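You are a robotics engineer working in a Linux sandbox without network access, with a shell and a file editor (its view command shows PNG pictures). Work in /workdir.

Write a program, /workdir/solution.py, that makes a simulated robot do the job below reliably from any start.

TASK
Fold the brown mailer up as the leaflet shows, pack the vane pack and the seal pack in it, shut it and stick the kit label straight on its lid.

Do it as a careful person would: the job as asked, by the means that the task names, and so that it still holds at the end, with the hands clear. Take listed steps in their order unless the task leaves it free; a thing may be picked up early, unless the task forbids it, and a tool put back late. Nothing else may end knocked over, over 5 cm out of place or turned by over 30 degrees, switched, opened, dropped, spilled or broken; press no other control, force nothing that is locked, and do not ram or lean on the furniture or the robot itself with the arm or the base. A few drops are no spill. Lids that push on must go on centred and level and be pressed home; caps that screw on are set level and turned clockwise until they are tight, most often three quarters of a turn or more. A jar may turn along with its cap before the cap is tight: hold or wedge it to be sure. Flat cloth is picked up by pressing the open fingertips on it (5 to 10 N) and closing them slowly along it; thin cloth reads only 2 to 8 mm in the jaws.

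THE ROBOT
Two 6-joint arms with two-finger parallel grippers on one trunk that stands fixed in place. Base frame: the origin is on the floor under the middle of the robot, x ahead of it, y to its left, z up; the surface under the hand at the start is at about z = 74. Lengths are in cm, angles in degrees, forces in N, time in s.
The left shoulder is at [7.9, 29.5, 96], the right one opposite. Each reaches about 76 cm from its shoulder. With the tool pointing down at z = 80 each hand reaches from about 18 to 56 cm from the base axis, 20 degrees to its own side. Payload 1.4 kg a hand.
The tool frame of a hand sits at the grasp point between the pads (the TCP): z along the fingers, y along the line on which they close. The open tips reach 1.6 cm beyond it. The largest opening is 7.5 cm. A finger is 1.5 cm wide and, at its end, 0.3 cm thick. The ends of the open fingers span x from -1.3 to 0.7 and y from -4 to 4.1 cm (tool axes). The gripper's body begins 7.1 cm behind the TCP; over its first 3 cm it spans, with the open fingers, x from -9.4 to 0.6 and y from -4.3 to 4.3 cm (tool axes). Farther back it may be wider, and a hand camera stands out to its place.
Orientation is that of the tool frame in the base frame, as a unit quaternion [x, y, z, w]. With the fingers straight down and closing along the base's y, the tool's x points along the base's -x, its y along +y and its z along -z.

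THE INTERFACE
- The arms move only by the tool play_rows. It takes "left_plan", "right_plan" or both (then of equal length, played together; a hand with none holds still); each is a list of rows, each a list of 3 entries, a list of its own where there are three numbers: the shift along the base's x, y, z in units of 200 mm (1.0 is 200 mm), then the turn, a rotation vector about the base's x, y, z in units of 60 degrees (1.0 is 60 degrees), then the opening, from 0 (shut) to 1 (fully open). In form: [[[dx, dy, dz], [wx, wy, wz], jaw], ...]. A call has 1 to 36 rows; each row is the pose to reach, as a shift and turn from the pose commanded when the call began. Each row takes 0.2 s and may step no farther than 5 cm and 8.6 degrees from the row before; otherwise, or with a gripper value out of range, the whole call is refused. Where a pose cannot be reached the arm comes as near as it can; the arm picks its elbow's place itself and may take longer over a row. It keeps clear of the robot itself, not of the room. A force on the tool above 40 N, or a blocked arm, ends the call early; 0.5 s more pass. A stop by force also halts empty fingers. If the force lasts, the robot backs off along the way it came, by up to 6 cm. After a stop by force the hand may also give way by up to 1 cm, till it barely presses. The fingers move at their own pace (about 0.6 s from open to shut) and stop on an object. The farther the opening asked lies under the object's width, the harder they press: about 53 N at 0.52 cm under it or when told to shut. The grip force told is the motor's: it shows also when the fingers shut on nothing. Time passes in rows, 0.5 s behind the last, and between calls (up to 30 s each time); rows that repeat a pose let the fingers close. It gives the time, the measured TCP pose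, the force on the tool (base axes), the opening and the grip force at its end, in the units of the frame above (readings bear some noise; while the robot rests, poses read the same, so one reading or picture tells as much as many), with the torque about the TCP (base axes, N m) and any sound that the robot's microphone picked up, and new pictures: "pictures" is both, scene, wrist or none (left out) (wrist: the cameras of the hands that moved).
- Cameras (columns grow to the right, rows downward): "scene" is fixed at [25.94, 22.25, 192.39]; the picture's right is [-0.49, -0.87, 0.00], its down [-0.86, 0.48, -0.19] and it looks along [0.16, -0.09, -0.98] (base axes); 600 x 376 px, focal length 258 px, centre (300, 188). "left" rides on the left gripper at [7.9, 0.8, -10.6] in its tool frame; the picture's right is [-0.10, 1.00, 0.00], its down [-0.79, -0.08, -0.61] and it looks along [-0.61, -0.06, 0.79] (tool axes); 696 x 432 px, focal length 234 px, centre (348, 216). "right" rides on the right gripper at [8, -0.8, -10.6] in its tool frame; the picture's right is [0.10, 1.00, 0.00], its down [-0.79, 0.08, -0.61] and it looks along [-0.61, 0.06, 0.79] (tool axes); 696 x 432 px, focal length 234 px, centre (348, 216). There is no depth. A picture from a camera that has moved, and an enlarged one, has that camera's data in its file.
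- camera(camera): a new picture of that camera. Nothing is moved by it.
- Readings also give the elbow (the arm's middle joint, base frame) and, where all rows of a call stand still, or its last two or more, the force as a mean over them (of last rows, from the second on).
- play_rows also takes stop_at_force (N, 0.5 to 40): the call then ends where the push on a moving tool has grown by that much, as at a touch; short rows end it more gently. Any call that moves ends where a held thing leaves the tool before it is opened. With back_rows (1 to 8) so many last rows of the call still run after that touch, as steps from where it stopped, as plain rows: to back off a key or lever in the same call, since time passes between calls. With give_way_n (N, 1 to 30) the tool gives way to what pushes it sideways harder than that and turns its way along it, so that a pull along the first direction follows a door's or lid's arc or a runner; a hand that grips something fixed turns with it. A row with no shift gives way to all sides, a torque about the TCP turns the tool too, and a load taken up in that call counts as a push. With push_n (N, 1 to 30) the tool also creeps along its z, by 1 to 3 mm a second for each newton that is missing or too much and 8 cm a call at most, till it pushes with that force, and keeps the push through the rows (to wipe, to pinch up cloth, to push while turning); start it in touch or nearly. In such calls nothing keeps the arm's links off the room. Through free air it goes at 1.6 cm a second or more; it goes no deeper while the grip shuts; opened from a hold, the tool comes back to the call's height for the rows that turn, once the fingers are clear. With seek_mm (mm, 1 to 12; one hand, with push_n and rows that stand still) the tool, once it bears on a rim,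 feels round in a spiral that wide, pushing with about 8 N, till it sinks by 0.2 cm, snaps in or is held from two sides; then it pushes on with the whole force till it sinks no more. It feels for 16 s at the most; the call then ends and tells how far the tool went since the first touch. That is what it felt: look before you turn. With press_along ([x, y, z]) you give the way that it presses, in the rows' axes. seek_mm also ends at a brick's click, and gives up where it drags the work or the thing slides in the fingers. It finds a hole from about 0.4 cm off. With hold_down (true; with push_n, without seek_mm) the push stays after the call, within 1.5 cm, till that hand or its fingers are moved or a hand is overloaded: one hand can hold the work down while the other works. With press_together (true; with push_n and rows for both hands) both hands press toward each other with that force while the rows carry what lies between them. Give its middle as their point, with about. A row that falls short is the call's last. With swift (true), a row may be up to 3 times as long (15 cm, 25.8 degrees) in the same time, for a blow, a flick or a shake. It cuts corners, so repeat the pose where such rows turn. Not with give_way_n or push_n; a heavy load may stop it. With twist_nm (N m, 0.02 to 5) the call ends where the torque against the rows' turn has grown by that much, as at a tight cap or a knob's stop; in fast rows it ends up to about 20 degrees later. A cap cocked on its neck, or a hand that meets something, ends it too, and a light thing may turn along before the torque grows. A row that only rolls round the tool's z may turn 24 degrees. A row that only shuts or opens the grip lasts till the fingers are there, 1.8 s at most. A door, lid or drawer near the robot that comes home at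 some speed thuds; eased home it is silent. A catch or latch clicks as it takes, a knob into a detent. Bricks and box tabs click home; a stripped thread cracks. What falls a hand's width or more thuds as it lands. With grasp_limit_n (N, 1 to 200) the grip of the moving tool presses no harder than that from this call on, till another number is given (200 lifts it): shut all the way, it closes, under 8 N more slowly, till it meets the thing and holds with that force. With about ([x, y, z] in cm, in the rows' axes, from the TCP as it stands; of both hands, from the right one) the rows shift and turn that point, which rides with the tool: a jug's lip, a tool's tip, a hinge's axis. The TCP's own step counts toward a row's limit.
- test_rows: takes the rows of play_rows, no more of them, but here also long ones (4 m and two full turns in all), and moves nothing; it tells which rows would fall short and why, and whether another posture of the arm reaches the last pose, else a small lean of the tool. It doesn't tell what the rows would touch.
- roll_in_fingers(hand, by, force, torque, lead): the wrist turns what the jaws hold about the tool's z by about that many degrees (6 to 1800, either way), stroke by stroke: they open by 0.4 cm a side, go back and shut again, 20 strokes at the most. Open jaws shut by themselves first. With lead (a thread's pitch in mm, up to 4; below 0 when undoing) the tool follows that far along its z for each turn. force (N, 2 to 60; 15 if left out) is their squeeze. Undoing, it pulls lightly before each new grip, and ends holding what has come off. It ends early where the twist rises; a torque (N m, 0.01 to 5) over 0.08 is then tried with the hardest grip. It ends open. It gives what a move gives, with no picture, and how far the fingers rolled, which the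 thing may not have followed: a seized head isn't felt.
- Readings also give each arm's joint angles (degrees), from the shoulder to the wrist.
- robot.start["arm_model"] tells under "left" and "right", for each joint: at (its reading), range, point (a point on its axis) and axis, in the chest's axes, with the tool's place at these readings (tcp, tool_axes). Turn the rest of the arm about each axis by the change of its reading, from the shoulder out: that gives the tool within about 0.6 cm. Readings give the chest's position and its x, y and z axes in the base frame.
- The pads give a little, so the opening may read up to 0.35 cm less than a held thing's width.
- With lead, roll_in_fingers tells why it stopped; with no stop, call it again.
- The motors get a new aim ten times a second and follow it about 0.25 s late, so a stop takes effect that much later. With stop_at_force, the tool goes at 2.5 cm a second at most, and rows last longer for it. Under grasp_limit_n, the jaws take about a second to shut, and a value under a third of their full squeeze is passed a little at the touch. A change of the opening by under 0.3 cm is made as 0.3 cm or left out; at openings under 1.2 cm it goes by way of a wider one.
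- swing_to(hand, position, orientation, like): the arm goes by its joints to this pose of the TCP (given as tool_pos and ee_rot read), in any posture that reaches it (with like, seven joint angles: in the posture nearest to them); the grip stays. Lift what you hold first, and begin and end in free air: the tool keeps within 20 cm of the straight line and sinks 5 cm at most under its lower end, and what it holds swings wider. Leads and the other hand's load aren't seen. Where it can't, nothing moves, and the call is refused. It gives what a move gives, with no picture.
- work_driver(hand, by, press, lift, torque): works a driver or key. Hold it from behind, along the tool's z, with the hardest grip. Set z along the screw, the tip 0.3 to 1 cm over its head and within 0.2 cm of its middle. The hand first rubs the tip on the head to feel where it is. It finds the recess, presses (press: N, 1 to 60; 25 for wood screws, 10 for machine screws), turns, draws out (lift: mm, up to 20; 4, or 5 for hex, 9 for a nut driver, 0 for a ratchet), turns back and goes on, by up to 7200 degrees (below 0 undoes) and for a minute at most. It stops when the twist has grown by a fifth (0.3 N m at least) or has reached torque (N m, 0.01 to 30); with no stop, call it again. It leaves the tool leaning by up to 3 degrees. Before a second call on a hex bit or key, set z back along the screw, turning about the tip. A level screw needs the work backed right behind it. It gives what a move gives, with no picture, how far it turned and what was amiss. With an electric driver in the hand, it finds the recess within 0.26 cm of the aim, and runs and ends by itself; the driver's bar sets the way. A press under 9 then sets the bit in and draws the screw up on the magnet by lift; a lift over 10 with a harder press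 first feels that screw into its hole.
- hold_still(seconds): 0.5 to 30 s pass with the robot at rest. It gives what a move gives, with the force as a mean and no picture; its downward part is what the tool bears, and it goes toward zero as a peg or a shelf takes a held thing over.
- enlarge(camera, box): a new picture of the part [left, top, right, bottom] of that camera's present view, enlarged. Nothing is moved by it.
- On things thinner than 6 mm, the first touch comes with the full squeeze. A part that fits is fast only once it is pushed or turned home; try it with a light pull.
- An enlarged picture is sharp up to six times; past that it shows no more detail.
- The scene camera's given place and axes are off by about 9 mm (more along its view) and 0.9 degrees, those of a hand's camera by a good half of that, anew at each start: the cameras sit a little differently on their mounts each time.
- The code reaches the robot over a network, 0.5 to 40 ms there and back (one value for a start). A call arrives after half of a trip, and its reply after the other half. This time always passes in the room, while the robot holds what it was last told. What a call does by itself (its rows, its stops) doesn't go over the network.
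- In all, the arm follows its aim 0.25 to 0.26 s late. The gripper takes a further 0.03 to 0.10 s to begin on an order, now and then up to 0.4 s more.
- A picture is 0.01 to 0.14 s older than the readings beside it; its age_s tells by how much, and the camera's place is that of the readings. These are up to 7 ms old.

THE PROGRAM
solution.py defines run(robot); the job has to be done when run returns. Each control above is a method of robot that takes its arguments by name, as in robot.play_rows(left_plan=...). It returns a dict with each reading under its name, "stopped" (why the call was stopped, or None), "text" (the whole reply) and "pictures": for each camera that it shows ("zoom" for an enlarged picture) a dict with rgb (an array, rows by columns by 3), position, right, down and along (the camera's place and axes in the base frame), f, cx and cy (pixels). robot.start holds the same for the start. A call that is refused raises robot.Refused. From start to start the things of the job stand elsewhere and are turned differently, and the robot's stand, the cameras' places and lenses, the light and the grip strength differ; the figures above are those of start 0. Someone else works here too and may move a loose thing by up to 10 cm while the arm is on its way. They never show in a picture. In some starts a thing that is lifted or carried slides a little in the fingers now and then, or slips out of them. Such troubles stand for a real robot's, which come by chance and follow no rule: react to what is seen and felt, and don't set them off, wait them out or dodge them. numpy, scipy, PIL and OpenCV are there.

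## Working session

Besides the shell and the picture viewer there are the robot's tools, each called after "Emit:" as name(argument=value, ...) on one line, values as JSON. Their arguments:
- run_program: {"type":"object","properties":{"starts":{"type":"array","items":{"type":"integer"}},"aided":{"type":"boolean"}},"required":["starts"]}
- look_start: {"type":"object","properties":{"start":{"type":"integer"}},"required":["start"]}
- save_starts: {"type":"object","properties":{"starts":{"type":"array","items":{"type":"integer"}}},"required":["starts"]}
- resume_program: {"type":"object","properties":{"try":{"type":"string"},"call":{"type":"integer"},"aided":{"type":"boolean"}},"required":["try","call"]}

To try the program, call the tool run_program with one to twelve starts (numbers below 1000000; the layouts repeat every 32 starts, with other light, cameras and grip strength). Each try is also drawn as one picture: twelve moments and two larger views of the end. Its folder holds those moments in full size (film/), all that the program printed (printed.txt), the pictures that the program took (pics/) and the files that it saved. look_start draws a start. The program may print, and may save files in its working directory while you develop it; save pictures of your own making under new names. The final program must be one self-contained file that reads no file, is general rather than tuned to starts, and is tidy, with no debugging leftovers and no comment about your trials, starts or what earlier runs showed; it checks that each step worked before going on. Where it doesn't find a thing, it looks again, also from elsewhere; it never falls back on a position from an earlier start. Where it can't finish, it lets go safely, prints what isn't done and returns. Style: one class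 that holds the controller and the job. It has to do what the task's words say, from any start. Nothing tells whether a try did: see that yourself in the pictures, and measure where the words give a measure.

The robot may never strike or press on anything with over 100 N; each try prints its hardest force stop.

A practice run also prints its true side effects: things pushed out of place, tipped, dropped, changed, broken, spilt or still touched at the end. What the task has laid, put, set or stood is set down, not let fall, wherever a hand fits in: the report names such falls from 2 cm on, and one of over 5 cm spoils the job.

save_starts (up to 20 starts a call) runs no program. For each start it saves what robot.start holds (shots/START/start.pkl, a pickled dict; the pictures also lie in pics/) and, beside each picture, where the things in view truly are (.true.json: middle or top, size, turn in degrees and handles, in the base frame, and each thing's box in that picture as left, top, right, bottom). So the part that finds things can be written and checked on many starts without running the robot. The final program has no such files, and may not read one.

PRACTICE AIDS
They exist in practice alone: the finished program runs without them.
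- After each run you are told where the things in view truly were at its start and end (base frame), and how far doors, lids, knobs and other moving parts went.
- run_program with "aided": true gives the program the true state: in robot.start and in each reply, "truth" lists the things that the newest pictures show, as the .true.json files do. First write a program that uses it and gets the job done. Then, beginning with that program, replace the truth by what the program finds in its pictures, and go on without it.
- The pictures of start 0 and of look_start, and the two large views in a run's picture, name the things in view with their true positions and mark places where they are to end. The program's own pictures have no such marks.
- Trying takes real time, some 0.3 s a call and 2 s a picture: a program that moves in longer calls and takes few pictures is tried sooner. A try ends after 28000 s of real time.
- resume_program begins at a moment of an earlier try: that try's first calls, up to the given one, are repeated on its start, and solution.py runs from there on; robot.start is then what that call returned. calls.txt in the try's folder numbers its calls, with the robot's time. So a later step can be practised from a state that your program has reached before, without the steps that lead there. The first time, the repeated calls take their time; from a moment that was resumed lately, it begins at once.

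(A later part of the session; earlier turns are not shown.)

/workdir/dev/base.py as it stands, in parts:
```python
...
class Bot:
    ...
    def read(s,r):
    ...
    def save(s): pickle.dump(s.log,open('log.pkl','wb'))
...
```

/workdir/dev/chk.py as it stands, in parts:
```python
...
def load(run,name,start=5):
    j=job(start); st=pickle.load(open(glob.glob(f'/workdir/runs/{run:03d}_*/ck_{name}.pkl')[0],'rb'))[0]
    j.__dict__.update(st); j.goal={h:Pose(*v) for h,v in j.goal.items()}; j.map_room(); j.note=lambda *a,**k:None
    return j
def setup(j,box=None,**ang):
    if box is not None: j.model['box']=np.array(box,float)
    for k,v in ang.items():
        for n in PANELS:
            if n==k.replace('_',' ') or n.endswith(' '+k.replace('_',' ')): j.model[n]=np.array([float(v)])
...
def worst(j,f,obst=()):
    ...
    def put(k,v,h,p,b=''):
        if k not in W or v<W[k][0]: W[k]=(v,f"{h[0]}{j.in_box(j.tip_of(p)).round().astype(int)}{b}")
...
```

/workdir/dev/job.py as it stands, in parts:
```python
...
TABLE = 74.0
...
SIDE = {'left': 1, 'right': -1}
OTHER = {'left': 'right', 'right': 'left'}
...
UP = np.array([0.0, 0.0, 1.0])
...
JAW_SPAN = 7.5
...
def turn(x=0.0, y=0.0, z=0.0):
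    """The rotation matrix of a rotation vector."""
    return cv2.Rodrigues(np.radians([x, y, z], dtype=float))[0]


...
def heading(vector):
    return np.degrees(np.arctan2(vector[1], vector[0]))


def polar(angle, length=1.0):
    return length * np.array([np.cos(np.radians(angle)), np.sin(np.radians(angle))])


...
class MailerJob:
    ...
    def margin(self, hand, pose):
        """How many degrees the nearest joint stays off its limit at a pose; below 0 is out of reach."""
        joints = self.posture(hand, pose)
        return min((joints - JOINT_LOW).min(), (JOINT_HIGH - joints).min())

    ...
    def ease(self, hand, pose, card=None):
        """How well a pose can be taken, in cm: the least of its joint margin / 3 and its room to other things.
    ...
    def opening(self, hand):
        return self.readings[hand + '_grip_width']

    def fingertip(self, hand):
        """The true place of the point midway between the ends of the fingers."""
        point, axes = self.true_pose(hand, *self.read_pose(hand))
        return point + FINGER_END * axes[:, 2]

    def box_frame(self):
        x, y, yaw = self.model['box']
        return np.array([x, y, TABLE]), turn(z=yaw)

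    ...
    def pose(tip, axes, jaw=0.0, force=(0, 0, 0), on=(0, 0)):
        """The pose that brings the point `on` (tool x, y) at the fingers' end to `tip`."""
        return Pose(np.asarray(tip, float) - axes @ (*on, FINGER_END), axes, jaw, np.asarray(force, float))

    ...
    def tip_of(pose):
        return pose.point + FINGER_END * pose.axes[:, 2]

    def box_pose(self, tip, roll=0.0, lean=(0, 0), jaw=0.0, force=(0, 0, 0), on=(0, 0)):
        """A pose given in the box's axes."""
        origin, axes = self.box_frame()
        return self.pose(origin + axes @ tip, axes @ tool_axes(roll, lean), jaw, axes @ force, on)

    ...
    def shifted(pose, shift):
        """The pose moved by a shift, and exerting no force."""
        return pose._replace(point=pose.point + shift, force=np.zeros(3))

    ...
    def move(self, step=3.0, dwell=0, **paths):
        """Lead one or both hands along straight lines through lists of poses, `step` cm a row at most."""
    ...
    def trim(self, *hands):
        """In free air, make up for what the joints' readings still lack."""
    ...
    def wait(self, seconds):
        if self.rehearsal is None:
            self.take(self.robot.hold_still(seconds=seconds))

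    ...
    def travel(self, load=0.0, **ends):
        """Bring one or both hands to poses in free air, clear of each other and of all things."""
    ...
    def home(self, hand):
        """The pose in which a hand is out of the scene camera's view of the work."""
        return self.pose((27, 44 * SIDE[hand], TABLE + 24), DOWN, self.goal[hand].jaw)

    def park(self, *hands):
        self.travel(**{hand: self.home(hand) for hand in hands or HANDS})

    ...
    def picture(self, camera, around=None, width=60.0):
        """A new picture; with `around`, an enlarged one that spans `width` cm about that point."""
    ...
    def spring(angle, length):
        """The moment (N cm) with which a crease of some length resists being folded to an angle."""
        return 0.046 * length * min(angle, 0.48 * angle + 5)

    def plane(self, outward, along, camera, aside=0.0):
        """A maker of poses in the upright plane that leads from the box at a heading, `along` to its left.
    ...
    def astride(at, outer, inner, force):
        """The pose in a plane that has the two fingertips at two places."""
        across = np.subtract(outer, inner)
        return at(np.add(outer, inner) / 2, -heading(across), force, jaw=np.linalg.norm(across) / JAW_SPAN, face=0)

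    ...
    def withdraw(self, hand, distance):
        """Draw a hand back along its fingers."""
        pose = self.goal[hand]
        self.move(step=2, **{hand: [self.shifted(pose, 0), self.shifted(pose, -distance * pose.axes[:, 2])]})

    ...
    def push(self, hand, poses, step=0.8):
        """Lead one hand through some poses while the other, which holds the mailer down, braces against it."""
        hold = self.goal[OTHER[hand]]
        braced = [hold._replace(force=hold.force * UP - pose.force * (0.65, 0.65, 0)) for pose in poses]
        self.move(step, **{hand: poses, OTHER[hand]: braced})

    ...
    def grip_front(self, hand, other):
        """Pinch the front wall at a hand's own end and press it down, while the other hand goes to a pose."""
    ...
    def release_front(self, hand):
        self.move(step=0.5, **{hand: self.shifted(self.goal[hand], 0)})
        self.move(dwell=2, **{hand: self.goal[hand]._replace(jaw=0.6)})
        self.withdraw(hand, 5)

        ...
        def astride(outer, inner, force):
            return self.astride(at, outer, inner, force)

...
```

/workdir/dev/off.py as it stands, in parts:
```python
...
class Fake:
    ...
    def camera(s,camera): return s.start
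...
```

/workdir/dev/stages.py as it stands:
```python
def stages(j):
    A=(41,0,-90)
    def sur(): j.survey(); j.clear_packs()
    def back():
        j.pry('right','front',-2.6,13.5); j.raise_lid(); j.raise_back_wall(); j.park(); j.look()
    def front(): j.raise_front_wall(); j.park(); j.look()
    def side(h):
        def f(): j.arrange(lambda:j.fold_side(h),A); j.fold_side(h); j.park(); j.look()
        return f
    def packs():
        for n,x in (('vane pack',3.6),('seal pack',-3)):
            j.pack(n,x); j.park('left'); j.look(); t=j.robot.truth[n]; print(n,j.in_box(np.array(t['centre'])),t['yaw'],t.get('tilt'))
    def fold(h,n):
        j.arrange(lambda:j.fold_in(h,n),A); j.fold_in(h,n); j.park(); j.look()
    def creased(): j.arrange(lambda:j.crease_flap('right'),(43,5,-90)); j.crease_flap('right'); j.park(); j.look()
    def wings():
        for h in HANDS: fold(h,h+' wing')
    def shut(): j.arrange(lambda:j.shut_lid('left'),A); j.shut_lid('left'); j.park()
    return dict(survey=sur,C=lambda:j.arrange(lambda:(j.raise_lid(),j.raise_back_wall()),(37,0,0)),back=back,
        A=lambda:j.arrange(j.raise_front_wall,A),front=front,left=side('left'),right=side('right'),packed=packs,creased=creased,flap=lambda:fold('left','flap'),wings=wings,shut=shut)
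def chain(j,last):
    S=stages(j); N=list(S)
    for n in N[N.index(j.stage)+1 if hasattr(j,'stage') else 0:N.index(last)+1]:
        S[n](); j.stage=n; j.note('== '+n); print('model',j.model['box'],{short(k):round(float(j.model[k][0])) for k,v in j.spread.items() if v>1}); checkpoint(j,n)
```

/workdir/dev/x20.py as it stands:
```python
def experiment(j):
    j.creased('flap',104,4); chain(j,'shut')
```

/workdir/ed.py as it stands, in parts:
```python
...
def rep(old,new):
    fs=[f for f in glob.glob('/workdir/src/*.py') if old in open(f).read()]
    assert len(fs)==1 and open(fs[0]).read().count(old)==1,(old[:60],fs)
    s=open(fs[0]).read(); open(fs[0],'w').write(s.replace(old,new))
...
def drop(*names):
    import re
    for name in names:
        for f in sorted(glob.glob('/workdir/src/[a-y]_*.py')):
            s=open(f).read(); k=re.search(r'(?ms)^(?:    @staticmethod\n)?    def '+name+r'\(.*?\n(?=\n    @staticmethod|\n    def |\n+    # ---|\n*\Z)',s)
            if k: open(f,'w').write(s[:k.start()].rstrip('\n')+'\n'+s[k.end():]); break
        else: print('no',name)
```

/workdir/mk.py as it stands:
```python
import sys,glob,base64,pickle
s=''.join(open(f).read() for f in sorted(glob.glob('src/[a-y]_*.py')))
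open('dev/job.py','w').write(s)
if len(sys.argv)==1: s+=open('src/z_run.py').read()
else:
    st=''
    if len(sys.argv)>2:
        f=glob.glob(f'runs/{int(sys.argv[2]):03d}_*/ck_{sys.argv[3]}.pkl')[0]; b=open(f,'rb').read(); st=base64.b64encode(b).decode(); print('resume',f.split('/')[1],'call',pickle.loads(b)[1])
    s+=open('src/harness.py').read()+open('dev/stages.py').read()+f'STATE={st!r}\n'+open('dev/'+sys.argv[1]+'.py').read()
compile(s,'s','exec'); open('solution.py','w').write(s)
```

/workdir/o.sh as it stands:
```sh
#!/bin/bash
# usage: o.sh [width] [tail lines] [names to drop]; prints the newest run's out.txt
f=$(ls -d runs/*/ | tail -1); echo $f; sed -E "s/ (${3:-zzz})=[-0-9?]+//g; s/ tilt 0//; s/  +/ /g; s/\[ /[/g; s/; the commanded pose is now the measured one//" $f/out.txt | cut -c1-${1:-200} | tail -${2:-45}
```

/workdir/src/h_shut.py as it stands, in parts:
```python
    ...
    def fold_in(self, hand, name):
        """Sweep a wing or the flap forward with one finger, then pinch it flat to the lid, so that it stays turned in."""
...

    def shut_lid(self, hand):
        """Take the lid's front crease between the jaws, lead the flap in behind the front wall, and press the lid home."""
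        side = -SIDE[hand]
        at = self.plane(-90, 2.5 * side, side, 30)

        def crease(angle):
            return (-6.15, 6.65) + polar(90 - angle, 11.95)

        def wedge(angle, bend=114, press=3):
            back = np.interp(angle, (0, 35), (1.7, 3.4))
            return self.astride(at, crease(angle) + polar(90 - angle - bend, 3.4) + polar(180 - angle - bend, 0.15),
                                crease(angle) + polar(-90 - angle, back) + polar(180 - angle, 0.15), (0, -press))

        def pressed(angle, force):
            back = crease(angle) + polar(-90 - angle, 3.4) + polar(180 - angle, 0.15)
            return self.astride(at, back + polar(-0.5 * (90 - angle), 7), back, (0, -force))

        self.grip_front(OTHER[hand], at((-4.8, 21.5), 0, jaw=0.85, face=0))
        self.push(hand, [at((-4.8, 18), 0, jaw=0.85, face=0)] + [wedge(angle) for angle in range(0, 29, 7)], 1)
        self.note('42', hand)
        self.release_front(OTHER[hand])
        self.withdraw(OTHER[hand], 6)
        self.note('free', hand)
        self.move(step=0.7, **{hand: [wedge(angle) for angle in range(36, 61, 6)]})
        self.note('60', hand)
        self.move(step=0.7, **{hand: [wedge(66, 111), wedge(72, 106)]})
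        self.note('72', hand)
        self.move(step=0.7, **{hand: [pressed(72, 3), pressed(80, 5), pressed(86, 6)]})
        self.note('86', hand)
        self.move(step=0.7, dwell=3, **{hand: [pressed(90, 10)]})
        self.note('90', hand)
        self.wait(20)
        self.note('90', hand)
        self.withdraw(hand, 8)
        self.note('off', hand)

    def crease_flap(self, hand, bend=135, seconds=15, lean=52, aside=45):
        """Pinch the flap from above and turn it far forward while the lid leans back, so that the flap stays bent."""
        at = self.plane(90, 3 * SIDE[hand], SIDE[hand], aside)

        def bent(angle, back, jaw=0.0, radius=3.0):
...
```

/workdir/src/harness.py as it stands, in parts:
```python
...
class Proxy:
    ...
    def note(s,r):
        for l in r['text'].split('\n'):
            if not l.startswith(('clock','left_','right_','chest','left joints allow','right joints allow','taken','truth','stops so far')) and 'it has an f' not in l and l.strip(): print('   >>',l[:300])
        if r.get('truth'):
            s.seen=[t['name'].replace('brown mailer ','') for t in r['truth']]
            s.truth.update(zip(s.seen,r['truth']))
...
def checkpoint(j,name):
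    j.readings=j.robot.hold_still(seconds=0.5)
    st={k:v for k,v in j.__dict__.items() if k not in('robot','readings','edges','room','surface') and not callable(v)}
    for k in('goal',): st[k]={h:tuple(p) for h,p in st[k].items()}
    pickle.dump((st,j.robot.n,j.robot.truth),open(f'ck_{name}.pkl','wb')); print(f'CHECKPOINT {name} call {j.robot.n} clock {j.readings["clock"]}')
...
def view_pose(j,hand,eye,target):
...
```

View /workdir/runs/091_start5/film.png

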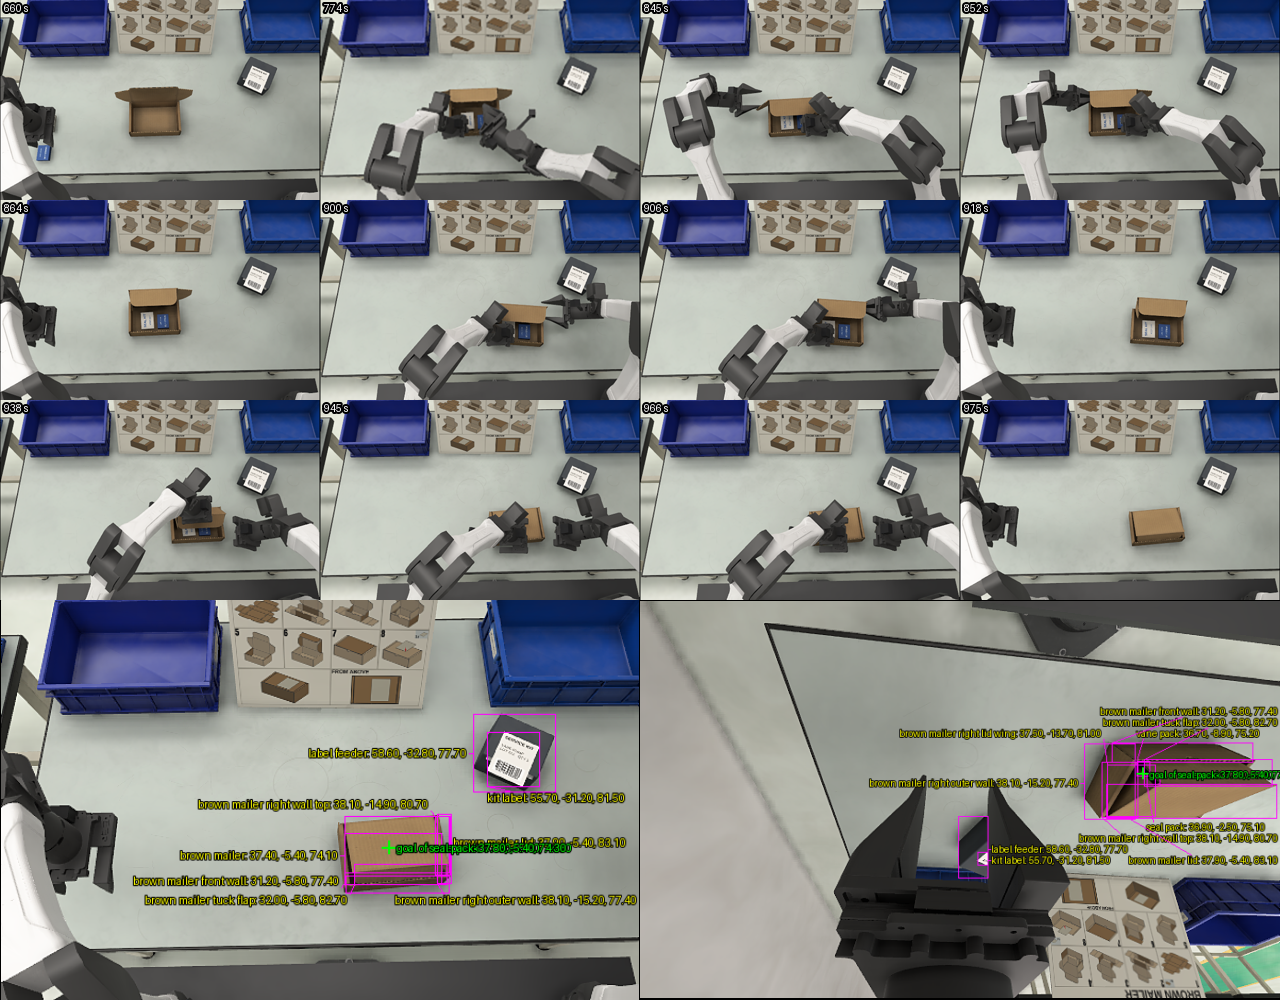

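```bash
cd /workdir && cat > /tmp/e.py <<'EOF'
from ed import *
put.file='/workdir/src/h_shut.py'
put('''
    def shut_lid(self, hand):
        """Take the lid's front crease between the jaws, lead the flap in behind the front wall, and press the lid home.

        The other hand backs the box; it is the flap's spring against the front wall that keeps the lid shut.
        """
        side, other, rest = -SIDE[hand], OTHER[hand], self.model['flap'][0]
        at = self.plane(-90, 0, side, 30)
        backing = self.box_pose((-side, 6.7, 4.6), 90 + 90 * side, (-55 * side, 16))

        def crease(angle):
            return (-6.15, 6.65) + polar(90 - angle, 11.95)

        def on_flap(angle, bend):
            return crease(angle) + polar(90 - angle - bend, 3.6) + polar(180 - angle - bend, 0.15)

        def on_lid(angle, back=3.6):
            return crease(angle) + polar(-90 - angle, back) + polar(180 - angle, 0.15)

        def bending(angle, bend):
            tip = on_flap(angle, bend)
            return self.astride(at, tip, tip - (5.5, 0), polar(heading((-6.15, 6.65) - tip), 0.17 * max(bend - rest, 0)))

        def wedge(angle, bend=116, push=7):
            return self.astride(at, on_flap(angle, bend), on_lid(angle, np.interp(angle, (10, 35), (2.2, 3.6))),
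                                polar(-90 - angle, push) + polar(-angle, self.spring(angle, 17.4) / 11))

        def pressed(angle, force):
            return self.astride(at, on_lid(angle) + polar(0.5 * angle - 45, 7), on_lid(angle), (0, -force))

        def backed(poses, step=0.7):
            outward = self.box_frame()[1][:, 1]
            self.move(step, **{hand: poses, other: [backing._replace(force=-outward * max(pose.force @ outward - 1, 0)) for pose in poses]})

        self.travel(**{hand: self.shifted(bending(0, rest), 3 * UP), other: self.shifted(backing, self.box_frame()[1] @ (0, 2.5, 0))})
        self.trim(hand, other)
        backed([bending(0, rest)])
        self.note('touch', hand, other)
        backed([bending(12 * share, rest + share * (116 - rest)) for share in np.linspace(0.2, 1, 5)])
        self.note('bent', hand, other)
        backed([wedge(angle) for angle in range(14, 39, 6)])
        self.note('38', hand, other)
        backed([wedge(angle) for angle in range(44, 63, 6)])
        self.note('62', hand, other)
        backed([wedge(68, 114), wedge(73, 110, 5)])
        self.note('73', hand, other)
        backed([pressed(73, 4), pressed(80, 6), pressed(86, 7), pressed(91, 10)])
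        self.note('90', hand, other)
        self.move(**{other: self.shifted(backing, self.box_frame()[1] @ (0, 2.5, 0))})
        self.wait(20)
        self.note('90', hand)
        self.withdraw(hand, 8)
        self.note('off', hand)
        self.creased('lid', 89, 3)
        self.creased('flap', 91, 1)
''')
EOF
python /tmp/e.py 2>&1 || PYTHONPATH=. python /tmp/e.py
python - <<'EOF'
import re
s=open('/workdir/dev/stages.py').read()
s=s.replace("flap=lambda:fold('left','flap'),","").replace("j.crease_flap('right'); j.park()","j.crease_flap('right',118,5); j.park()")
open('/workdir/dev/stages.py','w').write(s)
EOF
python mk.py x20 90 packed
cat > /tmp/c.py <<'EOF'
import sys; sys.path.insert(0,'/workdir/dev')
from chk import *
j=load(90,'creased')
setup(j,flap=60,wing=99)
for box in ((37,-6,-96),(37,0,-90),(41,0,-90),(34,0,-90),(37,-5,-75)):
    setup(j,box); print(box,worst(j,lambda:j.shut_lid('left'),('lid','back','right outer')))
EOF
python /tmp/c.py
```

```text
resume 090_start5 call 409
(37, -6, -96) margin 16.5 l[ 0  6 24] | room -0.4 r[1 9 5]motor | card_l -0.6 l[ 0  4 18]f1 | table 1.3 r[1 9 5]fin | gap 5.0 r[1 7 5]f3/cam | card_r -1.0 r[1 7 5]f3
(37, 0, -90) margin 12.1 r[1 7 5] | room 1.7 l[ 0 -4  8]wrist | card_l -0.6 l[ 0  4 18]f1 | table 1.3 r[1 9 5]fin | gap 5.3 r[1 7 5]f3/cam | card_r -1.0 r[1 7 5]f3
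(41, 0, -90) margin 14.5 r[1 7 5] | room 3.1 r[1 9 5]wrist | card_l -0.6 l[ 0  4 18]f1 | table 1.3 r[1 9 5]fin | gap 5.2 r[1 7 5]f3/cam | card_r -1.0 r[1 7 5]f3
(34, 0, -90) margin 10.0 r[1 7 5] | room 0.2 l[ 0 -4  8]fin | card_l -0.6 l[ 0  4 18]f1 | table 1.3 r[1 9 5]fin | gap 5.4 r[1 7 5]f3/cam | card_r -1.0 r[1 7 5]f3
(37, -5, -75) margin -13.0 r[1 9 5] | room 1.2 l[ 0 -4  8]wrist | card_l -0.6 l[ 0  4 18]f1 | table 1.3 r[1 9 5]fin | gap 6.1 r[1 7 5]f3/cam | card_r -1.0 r[1 7 5]f3
```

Emit:
resume_program(try="090_start5", call=409, aided=true)

```text
start 5: the program ran to its end; ended at 918 s after 96 calls; force stops 0; side effects: none; picture: runs/092_start5/film.png
truly, at the start (base frame, cm): brown mailer middle [38.9, -1.4, 74.1], turned -93.0 degrees; vane pack middle [37.3, 35.7, 74.9], turned -81.0 degrees; brown mailer inside top [39.3, -1.4, 74.3], turned -93.0 degrees; seal pack middle [53.7, 22.4, 74.8], turned 74.0 degrees; kit label middle [55.7, -31.2, 81.5], turned -119.0 degrees; brown mailer right front ear middle [29.1, -13.2, 74.1], turned to -0.0 degrees (shut 90.0, open 0.0); brown mailer right outer wall middle [38.3, -14.4, 74.1], turned to 0.0 degrees (shut 90.0, open 0.0); brown mailer right wall top middle [38.2, -18.0, 74.1], turned to 0.0 degrees (shut 90.0, open 0.0); brown mailer front wall middle [29.6, -0.9, 74.1], turned to 0.0 degrees (shut 90.0, open 0.0); brown mailer right inner wall middle [38.0, -21.5, 74.1], turned to 0.0 degrees (shut 90.0, open 0.0); brown mailer right back ear middle [47.6, -14.0, 74.1], turned to 0.0 degrees (shut 90.0, open 0.0); brown mailer back wall middle [48.3, -1.8, 74.1], turned to -0.0 degrees (shut 90.0, open 0.0); brown mailer left front ear middle [30.2, 11.3, 74.1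], turned to -0.0 degrees (shut 90.0, open 0.0); brown mailer left outer wall middle [39.5, 11.7, 74.1], turned to 0.0 degrees (shut 90.0, open 0.0); brown mailer right lid wing middle [57.1, -13.3, 74.1], turned to 0.0 degrees (shut 90.0, open 0.0); brown mailer lid middle [57.5, -2.2, 74.1], turned to -0.0 degrees (shut 90.0, open 0.0)
truly, at the end (base frame, cm): brown mailer middle [36.3, -5.0, 74.1], turned -111.0 degrees; vane pack middle [34.2, -8.2, 75.2], turned 158.0 degrees; brown mailer inside top [36.6, -5.2, 74.3], turned -111.0 degrees; seal pack middle [37.0, -2.2, 75.1], turned -20.0 degrees; kit label middle [55.7, -31.2, 81.5], turned -119.0 degrees; brown mailer right lid wing middle [32.3, -15.1, 81.7], turned to -25.6 degrees (shut 90.0, open 0.0); brown mailer right wall top middle [32.8, -13.9, 80.6], turned to 95.0 degrees (shut 90.0, open 0.0); brown mailer right outer wall middle [32.7, -14.2, 77.4], turned to 89.6 degrees (shut 90.0, open 0.0); brown mailer right inner wall middle [32.9, -13.6, 77.4], turned to 85.2 degrees (shut 90.0, open 0.0); label feeder middle [58.6, -32.8, 77.7], turned -119.0 degrees; brown mailer lid middle [36.3, -5.0, 80.7], turned to 89.1 degrees (shut 90.0, open 0.0)
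truly, parts that move: brown mailer right front ear turns from 90 (shut) to 0 (open) degrees: -0 at the start, -0 to -0 on the way, -0 at the end; brown mailer right outer wall turns from 90 (shut) to 0 (open) degrees: 0 at the start, 0 to 89.6 on the way, 89.6 at the end; brown mailer right wall top turns from 90 (shut) to 0 (open) degrees: 0 at the start, 0 to 95 on the way, 95 at the end; brown mailer front wall turns from 90 (shut) to 0 (open) degrees: 0 at the start, 0 to 91.2 on the way, 89.3 at the end; brown mailer right inner wall turns from 90 (shut) to 0 (open) degrees: 0 at the start, 0 to 89.5 on the way, 85.2 at the end; brown mailer right back ear turns from 90 (shut) to 0 (open) degrees: 0 at the start, 0 to 0 on the way, 0 at the end; brown mailer back wall turns from 90 (shut) to 0 (open) degrees: -0 at the start, -0 to 91.2 on the way, 90.7 at the end; brown mailer left front ear turns from 90 (shut) to 0 (open) degrees: -0 at the start, -0 to -0 on the way, -0 at the end
```

```bash
cd /workdir && ./o.sh 250 50
```

```text
runs/092_start5/
749 #415 pinched flap=20 rw=-1 box [41.0, 10.7] -89.0 r [3.22 5.37 21.38] want [3. 5.12 21.42] F [-0.39 0.51 1.3 ] w 0.2
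758 #418 bent lid=-41 flap=113 rw=-1 box [41.1, 10.7] -89.0 r [2.99 13.04 16.31] want [3. 12.83 15.23] F [1.46 -2.43 1.9 ] w 0.2
761 #420 back lid=6 flap=65 rw=-1 box [41.0, 10.7] -89.0 r [3.17 1.98 19.81] want [3. 1.64 19.42] F [-2.91 5.25 1.2 ] w 0.2
764 #422 let go lid=-4 flap=64 rw=-1 box [41.0, 10.7] -89.0 r [3.08 -1.02 22.1 ] want [3. -1.02 22.14] F [-1.68 1.23 -2.1 ] w 3.7
775 #429 == creased lid=-4 flap=64 rw=-1? box [41.0, 10.7] -89.0
model [40.78 10.63 -88.74] {'flap': 64, 'lid': -1}
CHECKPOINT creased call 430 clock 776.1
790 #436 60 lid=13 flap=64? lw=40 rw=-1 box [41.1, 10.8] -88.0 tilt 1 l [-11.3 5.27 11.57] want [-11.28 5.48 12. ] F [-3.62 3.68 -1.9 ] w 5.5
792 #438 105 lid=6 flap=64 lw=114 rw=-1? box [41.1, 10.7] -89.0 l [-7.37 4.34 11.77] want [-8.07 4.67 12. ] F [-4.62 3.6 -2. ] w 5.5
793 #440 150 flap=64 lw=145 rw=-1? box [41.2, 10.7] -89.0 l [-4.84 4.79 11.75] want [-5.23 5.22 12. ] F [-0.64 -1.69 0.9 ] w 3.21
798 #443 flat lid=1 flap=64 lw=172 rw=-1? box [41.1, 10.7] -89.0 l [-5.17 5.57 11.82] want [-5.14 5.75 12. ] F [0.49 -0.31 1.5 ] w 0.77
804 #448 left wing flap=64? lw=99 rw=-1 box [41.1, 10.7] -89.0 l [-12.16 3.87 11.87] want [-12.13 4. 12. ] F [1.35 -2.23 0.1 ] w 5.59
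place [37. -6. -96.] 2.836486556580775
845 #465 60 lid=16 flap=66? lw=99 rw=24 box [37.2, -5.4] -95.0 tilt 1 r [11.38 5.66 11.96] want [11.28 5.48 12. ] F [4.48 3.06 -1.2 ] w 5.48
847 #467 105 lid=21 flap=66? lw=99 rw=17 box [37.2, -5.3] -94.0 tilt 1 r [8.23 6.4 12.98] want [8.07 4.67 12. ] F [5.44 3.53 0.9 ] w 5.46
848 #469 150 lid=18 flap=63 lw=99 rw=21 box [37.2, -5.3] -94.0 r [5.53 6.34 12.79] want [5.23 5.22 12. ] F [3.17 1.75 1.2 ] w 3.19
853 #472 flat lid=13 flap=63 lw=99 rw=17 box [37.2, -5.3] -94.0 r [5.4 6.14 12.47] want [5.14 5.75 12. ] F [1.25 -0.6 2.8 ] w 0.0
859 #477 right wing lid=7 flap=63? lw=97 rw=13 box [35.8, -5.1] -102.0 r [12.05 4.56 12.46] want [12.13 4. 12. ] F [-0.97 -0.48 1. ] w 5.5
865 #481 == wings lid=3 flap=62 lw=97? rw=10 box [35.7, -5.3] -104.0
model [35.53 -5.37 -103.35] {'flap': 64, 'lid': 6, 'lw': 99, 'rw': 97}
CHECKPOINT wings call 482 clock 866.0
876 #487 touch lid=4 flap=66 lw=97 rw=10 box [35.3, -5.1] -106.0 l [0.01 5.52 20.21] want [-0. 5.74 20.33] F [2.32 5.38 3. ] w 5.48 r [0.99 7.08 4.78] want [1. 6.7 4.6] F [0.68 2.32 -1.1 ] w 0.0
879 #489 bent lid=15 flap=115 lw=97 rw=10 box [36.0, -4.9] -111.0 l [-0.9 3.19 15.53] want [-0. 3.49 16.24] F [-2.04 -3.98 5.1 ] w 5.5 r [0.94 6.26 4.63] want [1. 6.7 4.6] F [2.48 2.13 2.8 ] w 0.0
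881 #491 38 lid=40 flap=115 lw=97 rw=8 box [36.3, -4.9] -112.0 l [-1.03 -0.57 13.05] want [-0. -0.9 13.11] F [-0.79 2.48 8.7 ] w 3.96 r [0.88 6.57 4.66] want [1. 6.7 4.6] F [0.64 2.51 -0.3 ] w 0.0
884 #493 62 lid=66 flap=115 lw=97 rw=-9 box [36.3, -4.9] -112.0 l [-1.52 -2.6 9.41] want [-0. -2.91 9.69] F [2.46 0.89 5.1 ] w 4.0 r [0.86 6.46 4.54] want [1. 6.7 4.6] F [0.16 3.64 -1.5 ] w 0.0
885 #495 73 lid=77 flap=111 lw=97 rw=-9? box [36.3, -4.9] -112.0 l [-1.46 -3.12 7.67] want [0. -3.52 7.89] F [-2.32 -1.48 4.8 ] w 4.31 r [0.87 6.58 4.59] want [1. 6.7 4.6] F [0.44 5.96 -2. ] w 0.0
888 #497 90 lid=89 flap=91 lw=97 rw=-25 box [36.3, -5.0] -111.0 l [-0.11 -5.02 6.82] want [-0. -5.7 6.68] F [-2.11 -4.1 8.9 ] w 7.04 r [0.92 7.08 4.69] want [1. 6.7 4.6] F [-0.03 -0.31 -0.8 ] w 0.0
909 #500 90 lid=89 flap=90 lw=97 rw=-25 box [36.3, -5.0] -111.0 l [-0.04 -5.04 6.86] want [-0. -5.7 6.68] F [-0.81 -0.91 10.8 ] w 7.04
911 #502 off lid=89 flap=90 lw=97 rw=-26 box [36.3, -5.0] -111.0 l [-3.84 -5.95 13.49] want [-4. -5.64 13.61] F [1.27 -1.03 -2.4 ] w 7.04
916 #504 == shut lid=89 flap=90? lw=97? rw=-26 box [36.3, -5.0] -111.0
model [35.53 -5.37 -103.35] {'lid': 89, 'lw': 99, 'rw': 97}
CHECKPOINT shut call 505 clock 917.6
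real 234 cpu 6
```

```bash
cd /workdir && cat > /tmp/e.py <<'EOF'
from ed import *
put.file='/workdir/src/h_shut.py'
drop('fold_in')
rep("backing = self.box_pose((-side, 6.7, 4.6)","backing = self.box_pose((0.5 * side, 6.7, 4.6)")
put('''
    def fold_wing(self, hand):
        """Sweep a wing forward with one finger, then pinch it flat to the lid, so that it stays turned in."""
        side = -SIDE[hand]

        def swept(angle, share=1.0, radius=4.3, width=5.5):
            along, normal = (np.r_[polar(way), 0] * (side, -1, 0) for way in (angle, angle - 90))
            lean = share * np.interp(angle, (0, 30, 60, 90, 120), (0, 1.7, 2, 1.2, 0))
            tip = (8.7 * side, 6.2 - lean + width / 2, 12) + radius * along + 0.5 * normal
            force = share * self.spring(angle, 11) / radius * -normal * (1, angle < 90, 0)
            return self.box_pose(tip, 90 - 90 * side, (60 * side, -4), width / JAW_SPAN, force)

        self.grip_front(OTHER[hand], swept(-25, 0, 8))
        self.push(hand, [swept(-25, 0)] + [swept(angle) for angle in range(0, 31, 15)], 1)
        self.note('30', hand)
        self.push(hand, [swept(angle) for angle in range(45, 61, 15)], 1)
        self.note('60', hand)
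        self.push(hand, [swept(angle) for angle in range(75, 106, 15)], 1)
        self.note('105', hand)
        self.push(hand, [swept(120, width=5), swept(135, width=4.3), swept(150, 0.5, width=3.2)], 1)
        self.push(hand, [swept(176, 0, 3.6, 0.6)._replace(jaw=0.0)] * 3)
        self.wait(3)
        self.note('flat', hand)
        self.push(hand, [swept(150, 0, width=3.2), swept(120, 0, width=5), swept(90, 0), swept(60, 0, 6)], 1.5)
        self.release_front(OTHER[hand])
        self.note('wing', hand)
        self.creased(hand + ' wing', 97)
''')
EOF
PYTHONPATH=. python /tmp/e.py
python - <<'EOF'
s=open('/workdir/dev/stages.py').read()
s=s.replace("lambda:j.fold_in(h,n),A); j.fold_in(h,n)","lambda:j.fold_wing(h),A); j.fold_wing(h)")
open('/workdir/dev/stages.py','w').write(s)
open('/workdir/dev/x20.py','w').write("def experiment(j):\n    chain(j,'shut')\n")
EOF
python mk.py x20 92 creased; grep -l "kit label" shots/*/*.true.json | head -3; python - <<'EOF'
import json,glob
for s in range(16):
    for f in glob.glob(f'/workdir/shots/{s}/**/*scene*.true.json',recursive=True):
        t=json.load(open(f)); t=t if isinstance(t,list) else t.get('things',t)
        print(s,[(x['name'],x.get('centre'),x.get('yaw')) for x in t if 'label' in x['name']])
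print([x for x in t if 'label' in x['name']])
EOF
```

```text
added fold_wing to /workdir/src/h_shut.py
resume 092_start5 call 430
0 [('kit label', [48.2, -28.5, 81.5], -121.0), ('label feeder', [51.0, -30.2, 77.7], -121.0)]
1 [('kit label', [37.8, -20.1, 81.5], -71.0), ('label feeder', [40.9, -19.0, 77.7], -71.0)]
2 [('kit label', [36.0, -33.1, 81.5], -69.0)]
3 [('kit label', [29.6, -37.2, 81.5], -76.0), ('label feeder', [32.8, -36.4, 77.7], -76.0)]
4 [('kit label', [58.9, -37.8, 81.5], -95.0)]
5 [('kit label', [55.7, -31.2, 81.5], -119.0)]
6 [('kit label', [44.7, -30.3, 81.5], -97.0)]
7 [('kit label', [49.5, -36.8, 81.5], -78.0)]
8 [('kit label', [37.5, -16.1, 81.5], -111.0), ('label feeder', [40.6, -17.3, 77.7], -111.0)]
9 [('kit label', [63.0, -16.5, 81.5], -86.0)]
10 [('kit label', [51.3, -32.4, 81.5], -91.0)]
11 [('kit label', [53.8, -24.7, 81.5], -62.0)]
12 [('kit label', [38.1, -24.8, 81.5], -85.0), ('label feeder', [41.4, -24.5, 77.7], -85.0)]
13 [('kit label', [56.1, -12.7, 81.5], -81.0)]
14 [('kit label', [50.8, -35.1, 81.5], -103.0)]
15 [('kit label', [44.2, -32.0, 81.5], -90.0)]
[{'name': 'kit label', 'centre': [44.2, -32.0, 81.5], 'size': [7.6, 10.0, 0.0], 'yaw': -90.0, 'tilt': 0, 'foot_top_z': [81.4, 81.6], 'box': [398, 223, 440, 270]}]grep: shots/*/*.true.json: No such file or directory
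```

Emit:
resume_program(try="092_start5", call=430, aided=true)

```text
start 5: the program ran to its end; ended at 943 s after 86 calls; force stops 0; side effects: none; picture: runs/093_start5/film.png
truly, at the start (base frame, cm): brown mailer middle [38.9, -1.4, 74.1], turned -93.0 degrees; vane pack middle [37.3, 35.7, 74.9], turned -81.0 degrees; brown mailer inside top [39.3, -1.4, 74.3], turned -93.0 degrees; seal pack middle [53.7, 22.4, 74.8], turned 74.0 degrees; kit label middle [55.7, -31.2, 81.5], turned -119.0 degrees; brown mailer right front ear middle [29.1, -13.2, 74.1], turned to -0.0 degrees (shut 90.0, open 0.0); brown mailer right outer wall middle [38.3, -14.4, 74.1], turned to 0.0 degrees (shut 90.0, open 0.0); brown mailer right wall top middle [38.2, -18.0, 74.1], turned to 0.0 degrees (shut 90.0, open 0.0); brown mailer front wall middle [29.6, -0.9, 74.1], turned to 0.0 degrees (shut 90.0, open 0.0); brown mailer right inner wall middle [38.0, -21.5, 74.1], turned to 0.0 degrees (shut 90.0, open 0.0); brown mailer right back ear middle [47.6, -14.0, 74.1], turned to 0.0 degrees (shut 90.0, open 0.0); brown mailer back wall middle [48.3, -1.8, 74.1], turned to -0.0 degrees (shut 90.0, open 0.0); brown mailer left front ear middle [30.2, 11.3, 74.1], turned to -0.0 degrees (shut 90.0, open 0.0); brown mailer left outer wall middle [39.5, 11.7, 74.1], turned to 0.0 degrees (shut 90.0, open 0.0); brown mailer right lid wing middle [57.1, -13.3, 74.1], turned to 0.0 degrees (shut 90.0, open 0.0); brown mailer lid middle [57.5, -2.2, 74.1], turned to -0.0 degrees (shut 90.0, open 0.0)
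truly, at the end (base frame, cm): brown mailer middle [40.1, 0.0, 74.1], turned -100.0 degrees; vane pack middle [38.8, -3.5, 75.2], turned 170.0 degrees; brown mailer inside top [40.5, -0.1, 74.3], turned -100.0 degrees; seal pack middle [40.4, 2.9, 75.1], turned -9.0 degrees; kit label middle [55.7, -31.2, 81.5], turned -119.0 degrees; label feeder middle [58.6, -32.8, 77.7], turned -119.0 degrees; brown mailer right wall top middle [38.5, -9.4, 80.7], turned to 89.0 degrees (shut 90.0, open 0.0); brown mailer left wall top middle [41.8, 9.3, 80.7], turned to 85.0 degrees (shut 90.0, open 0.0); brown mailer right outer wall middle [38.5, -9.8, 77.4], turned to 89.6 degrees (shut 90.0, open 0.0); brown mailer right inner wall middle [38.6, -9.0, 77.5], turned to 90.3 degrees (shut 90.0, open 0.0); brown mailer right lid wing middle [38.8, -8.3, 78.0], turned to 99.1 degrees (shut 90.0, open 0.0); brown mailer left outer wall middle [41.8, 9.7, 77.4], turned to 89.6 degrees (shut 90.0, open 0.0); brown mailer left inner wall middle [41.7, 9.0, 77.5], turned to 94.3 degrees (shut 90.0, open 0.0); brown mailer left lid wing middle [41.7, 8.2, 78.0], turned to 98.3 degrees (shut 90.0, open 0.0)
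truly, parts that move: brown mailer right front ear turns from 90 (shut) to 0 (open) degrees: -0 at the start, -0 to -0 on the way, -0 at the end; brown mailer right outer wall turns from 90 (shut) to 0 (open) degrees: 0 at the start, 0 to 89.6 on the way, 89.6 at the end; brown mailer right wall top turns from 90 (shut) to 0 (open) degrees: 0 at the start, 0 to 90.8 on the way, 89 at the end; brown mailer front wall turns from 90 (shut) to 0 (open) degrees: 0 at the start, 0 to 91.2 on the way, 89.4 at the end; brown mailer right inner wall turns from 90 (shut) to 0 (open) degrees: 0 at the start, 0 to 90.3 on the way, 90.3 at the end; brown mailer right back ear turns from 90 (shut) to 0 (open) degrees: 0 at the start, 0 to 0 on the way, 0 at the end; brown mailer back wall turns from 90 (shut) to 0 (open) degrees: -0 at the start, -0 to 91.2 on the way, 90.7 at the end; brown mailer left front ear turns from 90 (shut) to 0 (open) degrees: -0 at the start, -0 to -0 on the way, -0 at the end
```

```bash
cd /workdir && ./o.sh 250 50 flap
```

```text
runs/093_start5/
790 #436 30 lid=14 lw=22 rw=-1 box [40.9, 10.9] -87.0 tilt 1 l [-12.77 5.49 11.43] want [-12.67 5.53 12. ] F [-3.2 4.67 -3.2 ] w 5.5
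791 #438 60 lid=13 lw=62 rw=-1 box [40.9, 10.9] -87.0 tilt 1 l [-11.02 3.2 11.58] want [-11.28 3.48 12. ] F [-4.48 5.7 -2.2 ] w 5.5
792 #440 105 lid=5 lw=113 rw=-1? box [40.9, 10.9] -87.0 l [-7.42 3.51 11.91] want [-8.07 4.07 12. ] F [-0.65 -6.79 0.8 ] w 5.52
798 #444 flat lid=2 lw=172 rw=-1? box [41.2, 10.7] -89.0 l [-5.23 5.62 11.85] want [-5.14 5.75 12. ] F [-0.35 -2.09 1.8 ] w 0.77
804 #449 wing lw=99 rw=-1 box [41.2, 10.8] -89.0 l [-12.11 3.61 11.67] want [-12.13 4. 12. ] F [0.69 -0.42 0.2 ] w 5.46
place [37. -6. -96.] 2.8364865565807804
844 #466 30 lw=99 rw=21 box [37.2, -5.4] -96.0 tilt 1 r [12.55 5.72 11.7 ] want [12.67 5.53 12. ] F [1.13 3.4 0.8 ] w 5.43
845 #468 60 lid=15 lw=99 rw=56 box [37.0, -5.5] -96.0 tilt 2 r [11.08 3.54 11.76] want [11.28 3.48 12. ] F [4.54 3.47 -0.6 ] w 5.46
846 #470 105 lid=5 lw=99? rw=115 box [37.1, -5.4] -96.0 r [7.43 3.86 12.2 ] want [8.07 4.07 12. ] F [0.18 -3.5 0.9 ] w 5.46
852 #474 flat lid=2 lw=99? rw=172 box [37.1, -5.4] -96.0 r [5.04 5.47 12.34] want [5.14 5.75 12. ] F [1.36 -3.2 2.4 ] w 0.73
858 #479 wing lw=99 rw=100 box [37.1, -5.4] -96.0 r [12.17 4.09 12. ] want [12.13 4. 12. ] F [-0.98 -1.48 -0.5 ] w 5.46
865 #483 == wings lw=99? rw=100 box [37.1, -5.4] -96.0
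model [36.96 -5.43 -95.38] {'flap': 64, 'lid': 1, 'lw': 99, 'rw': 98}
CHECKPOINT wings call 484 clock 865.9
place [41. 0. -90.] 3.7632183745159864
900 #498 touch lid=1 lw=98 rw=99 box [39.8, 0.0] -94.0 l [-0.08 5.7 20.13] want [-0. 5.75 20.35] F [3. 3.8 2.2] w 5.5 r [-0.38 7.11 5.03] want [-0.5 6.7 4.6] F [0.1 6.3 -1.1] w 0.0
902 #500 bent lid=14 lw=98 rw=99 box [40.8, 0.4] -102.0 l [-1.03 2.99 15.21] want [-0. 3.49 16.24] F [0.2 -1.1 6.4] w 5.54 r [-0.37 6.38 4.73] want [-0.5 6.7 4.6] F [2.8 -5.3 4. ] w 0.0
906 #502 38 lid=44 lw=98 rw=99 box [41.1, 0.4] -103.0 l [-1.38 -0.83 12.69] want [-0. -0.9 13.11] F [-2.7 -3.9 0.9] w 4.09 r [-0.41 6.74 4.84] want [-0.5 6.7 4.6] F [1.4 3.7 0.1] w 0.0
908 #504 62 lid=73 lw=98 rw=99 box [41.1, 0.4] -103.0 l [-1.94 -2.78 8.4 ] want [-0. -2.91 9.69] F [-2.3 -2.8 4.6] w 4.11 r [-0.47 6.65 4.84] want [-0.5 6.7 4.6] F [1.69 10.6 -1.9 ] w 0.0
910 #506 73 lid=80 lw=98 rw=99 box [41.1, 0.4] -103.0 l [-1.61 -3.17 7.25] want [-0. -3.52 7.89] F [-4.9 -3.2 8. ] w 4.4 r [-0.39 6.76 4.74] want [-0.5 6.7 4.6] F [0.6 3. -0.1] w 0.0
912 #508 90 lid=91 lw=98 rw=99 box [40.1, 0.0] -100.0 l [-0.72 -5.31 6.53] want [-0. -5.7 6.68] F [-4. -6.2 12.3] w 7.0 r [-0.41 7.05 4.84] want [-0.5 6.7 4.6] F [0.3 0.4 -0.9] w 0.0
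934 #511 90 lid=92 lw=98 rw=99 box [40.1, 0.0] -100.0 l [-0.64 -5.33 6.58] want [-0. -5.7 6.68] F [-2.3 -3.2 11.4] w 7.02
936 #513 off lid=92 lw=98 rw=99 box [40.1, 0.0] -100.0 l [-4. -5.73 13.43] want [-4. -5.64 13.61] F [2.4 4.3 -1.4] w 7.02
942 #515 == shut lid=92? lw=98 rw=99 box [40.1, 0.0] -100.0
model [40.54 -0.12 -90.04] {'lid': 89, 'lw': 99, 'rw': 98}
CHECKPOINT shut call 516 clock 943.1
real 188 cpu 8
```

```bash
cd /workdir && cat > /tmp/e.py <<'EOF'
from ed import *
rep("backing = self.box_pose((0.5 * side, 6.7, 4.6), 90 + 90 * side, (-55 * side, 16))","backing = self.box_pose((0, 6.9, 4.6), 90 + 68 * side, (-51 * side, 20))")
open('/workdir/src/i_label.py','w').write('''
    # ------------------------------------------------------------------ the label

    def label_pose(self, place, height, grip, jaw=0.0):
        """The right hand's pose on the loose end of a label that lies at (x, y, yaw) and some height.

        `grip` tells how far the fingers point aside of the label's length, how far down, and their roll.
        """
        aside, tilt, roll = grip
        axes = turn(z=place[2])
        tip = (*place[:2], TABLE + height) + axes @ (-3.5, -2.4 * np.clip(aside / 45, -1, 1), 0)
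        return self.pose(tip, axes @ turn(z=aside) @ turn(y=90 + tilt) @ turn(z=roll), jaw)
''')
EOF
PYTHONPATH=. python /tmp/e.py
cat > dev/x21.py <<'EOF'
def eye(j,hand,e,t,name,width=25):
    o,a=j.box_frame(); j.travel(**{hand:view_pose(j,hand,(np.array(e)-o)@a,(np.array(t)-o)@a)})
def snap(j,hand,t,name,width=22):
    Image.fromarray(j.picture(hand,np.array(t,float),width)['rgb']).save(name+'.png')
def lab(j,tag):
    j.robot.camera(camera='scene'); t=j.robot.truth['kit label']; print(tag,{k:v for k,v in t.items() if k not in('name','box')},'tip',j.fingertip('right'),'want',j.tip_of(j.goal['right']),'F',j.readings['right_contact_force'],'w',j.opening('right'))
def experiment(j):
    p=j.things['label']; print(p); ax=turn(z=p[2]); c=np.array([*p[:2],TABLE+7.5]); t=c+ax@(-3,0,0)
    eye(j,'left',(44,-2,90),t,'a')
    snap(j,'left',t,'a0')
    G=[(0,20,r) for r in(90,-90)]; print([(g,j.ease('right',j.label_pose(p,7.5,g)),j.margin('right',j.label_pose(p,7.5,g))) for g in G])
    g=max(G,key=lambda g:j.margin('right',j.label_pose(p,7.5,g)))
    grip=j.label_pose(p,7.5,g,0.4)
    j.travel(right=j.shifted(grip,ax@(-5,0,0))); j.trim('right')
    snap(j,'right',t,'b0'); lab(j,'before')
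    j.move(step=1,right=grip); snap(j,'left',t,'a1'); lab(j,'in')
    j.move(dwell=4,right=grip._replace(jaw=0.0)); snap(j,'left',t,'a2'); snap(j,'right',t,'b2'); lab(j,'shut')
    grip=j.goal['right']
    for k,s in enumerate(((-1,0,1.5),(-2,0,3),(-4,0,6),(-6,0,9))):
        j.move(step=0.6,right=j.shifted(grip,ax@s)); snap(j,'left',t+ax@s+ax@(2,0,-2),f'a{3+k}'); lab(j,str(s))
    snap(j,'right',t+ax@(-3,0,7),'b3')
    checkpoint(j,'label')
EOF
python mk.py x21 93 shut
```

```text
resume 093_start5 call 516
```

Emit:
resume_program(try="093_start5", call=516, aided=true)

```text
start 5: the program ran to its end; ended at 955 s after 5 calls; force stops 0; side effects: none; picture: runs/094_start5/film.png
truly, at the start (base frame, cm): brown mailer middle [38.9, -1.4, 74.1], turned -93.0 degrees; vane pack middle [37.3, 35.7, 74.9], turned -81.0 degrees; brown mailer inside top [39.3, -1.4, 74.3], turned -93.0 degrees; seal pack middle [53.7, 22.4, 74.8], turned 74.0 degrees; kit label middle [55.7, -31.2, 81.5], turned -119.0 degrees; brown mailer right front ear middle [29.1, -13.2, 74.1], turned to -0.0 degrees (shut 90.0, open 0.0); brown mailer right outer wall middle [38.3, -14.4, 74.1], turned to 0.0 degrees (shut 90.0, open 0.0); brown mailer right wall top middle [38.2, -18.0, 74.1], turned to 0.0 degrees (shut 90.0, open 0.0); brown mailer front wall middle [29.6, -0.9, 74.1], turned to 0.0 degrees (shut 90.0, open 0.0); brown mailer right inner wall middle [38.0, -21.5, 74.1], turned to 0.0 degrees (shut 90.0, open 0.0); brown mailer right back ear middle [47.6, -14.0, 74.1], turned to 0.0 degrees (shut 90.0, open 0.0); brown mailer back wall middle [48.3, -1.8, 74.1], turned to -0.0 degrees (shut 90.0, open 0.0); brown mailer left front ear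 middle [30.2, 11.3, 74.1], turned to -0.0 degrees (shut 90.0, open 0.0); brown mailer left outer wall middle [39.5, 11.7, 74.1], turned to 0.0 degrees (shut 90.0, open 0.0); brown mailer right lid wing middle [57.1, -13.3, 74.1], turned to 0.0 degrees (shut 90.0, open 0.0); brown mailer lid middle [57.5, -2.2, 74.1], turned to -0.0 degrees (shut 90.0, open 0.0)
truly, at the end (base frame, cm): kit label middle [55.7, -31.2, 81.5], turned -119.0 degrees; brown mailer right wall top middle [38.5, -9.4, 80.7], turned to 89.0 degrees (shut 90.0, open 0.0); label feeder middle [58.6, -32.8, 77.7], turned -119.0 degrees; brown mailer right lid wing middle [38.8, -8.3, 78.0], turned to 99.1 degrees (shut 90.0, open 0.0); brown mailer right outer wall middle [38.5, -9.8, 77.4], turned to 89.6 degrees (shut 90.0, open 0.0); brown mailer right inner wall middle [38.6, -9.0, 77.5], turned to 90.3 degrees (shut 90.0, open 0.0); brown mailer back wall middle [46.2, -1.1, 77.4], turned to 90.7 degrees (shut 90.0, open 0.0); brown mailer lid middle [40.2, -0.1, 80.4], turned to 91.5 degrees (shut 90.0, open 0.0); brown mailer front wall middle [34.1, 1.0, 77.4], turned to 89.4 degrees (shut 90.0, open 0.0); brown mailer left wall top middle [41.8, 9.3, 80.7], turned to 85.0 degrees (shut 90.0, open 0.0); brown mailer left inner wall middle [41.7, 9.0, 77.5], turned to 94.3 degrees (shut 90.0, open 0.0); low stacking crate middle [84.0, -49.0, 79.5], turned -90.0 degrees; leaflet middle [82.3, 5.4, 87.3], turned -92.0 degrees
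truly, parts that move: brown mailer right front ear turns from 90 (shut) to 0 (open) degrees: -0 at the start, -0 to -0 on the way, -0 at the end; brown mailer right outer wall turns from 90 (shut) to 0 (open) degrees: 0 at the start, 0 to 89.6 on the way, 89.6 at the end; brown mailer right wall top turns from 90 (shut) to 0 (open) degrees: 0 at the start, 0 to 90.7 on the way, 89 at the end; brown mailer front wall turns from 90 (shut) to 0 (open) degrees: 0 at the start, 0 to 91.2 on the way, 89.4 at the end; brown mailer right inner wall turns from 90 (shut) to 0 (open) degrees: 0 at the start, 0 to 90.3 on the way, 90.3 at the end; brown mailer right back ear turns from 90 (shut) to 0 (open) degrees: 0 at the start, 0 to 0 on the way, 0 at the end; brown mailer back wall turns from 90 (shut) to 0 (open) degrees: -0 at the start, -0 to 91.2 on the way, 90.7 at the end; brown mailer left front ear turns from 90 (shut) to 0 (open) degrees: -0 at the start, -0 to -0 on the way, -0 at the end
```

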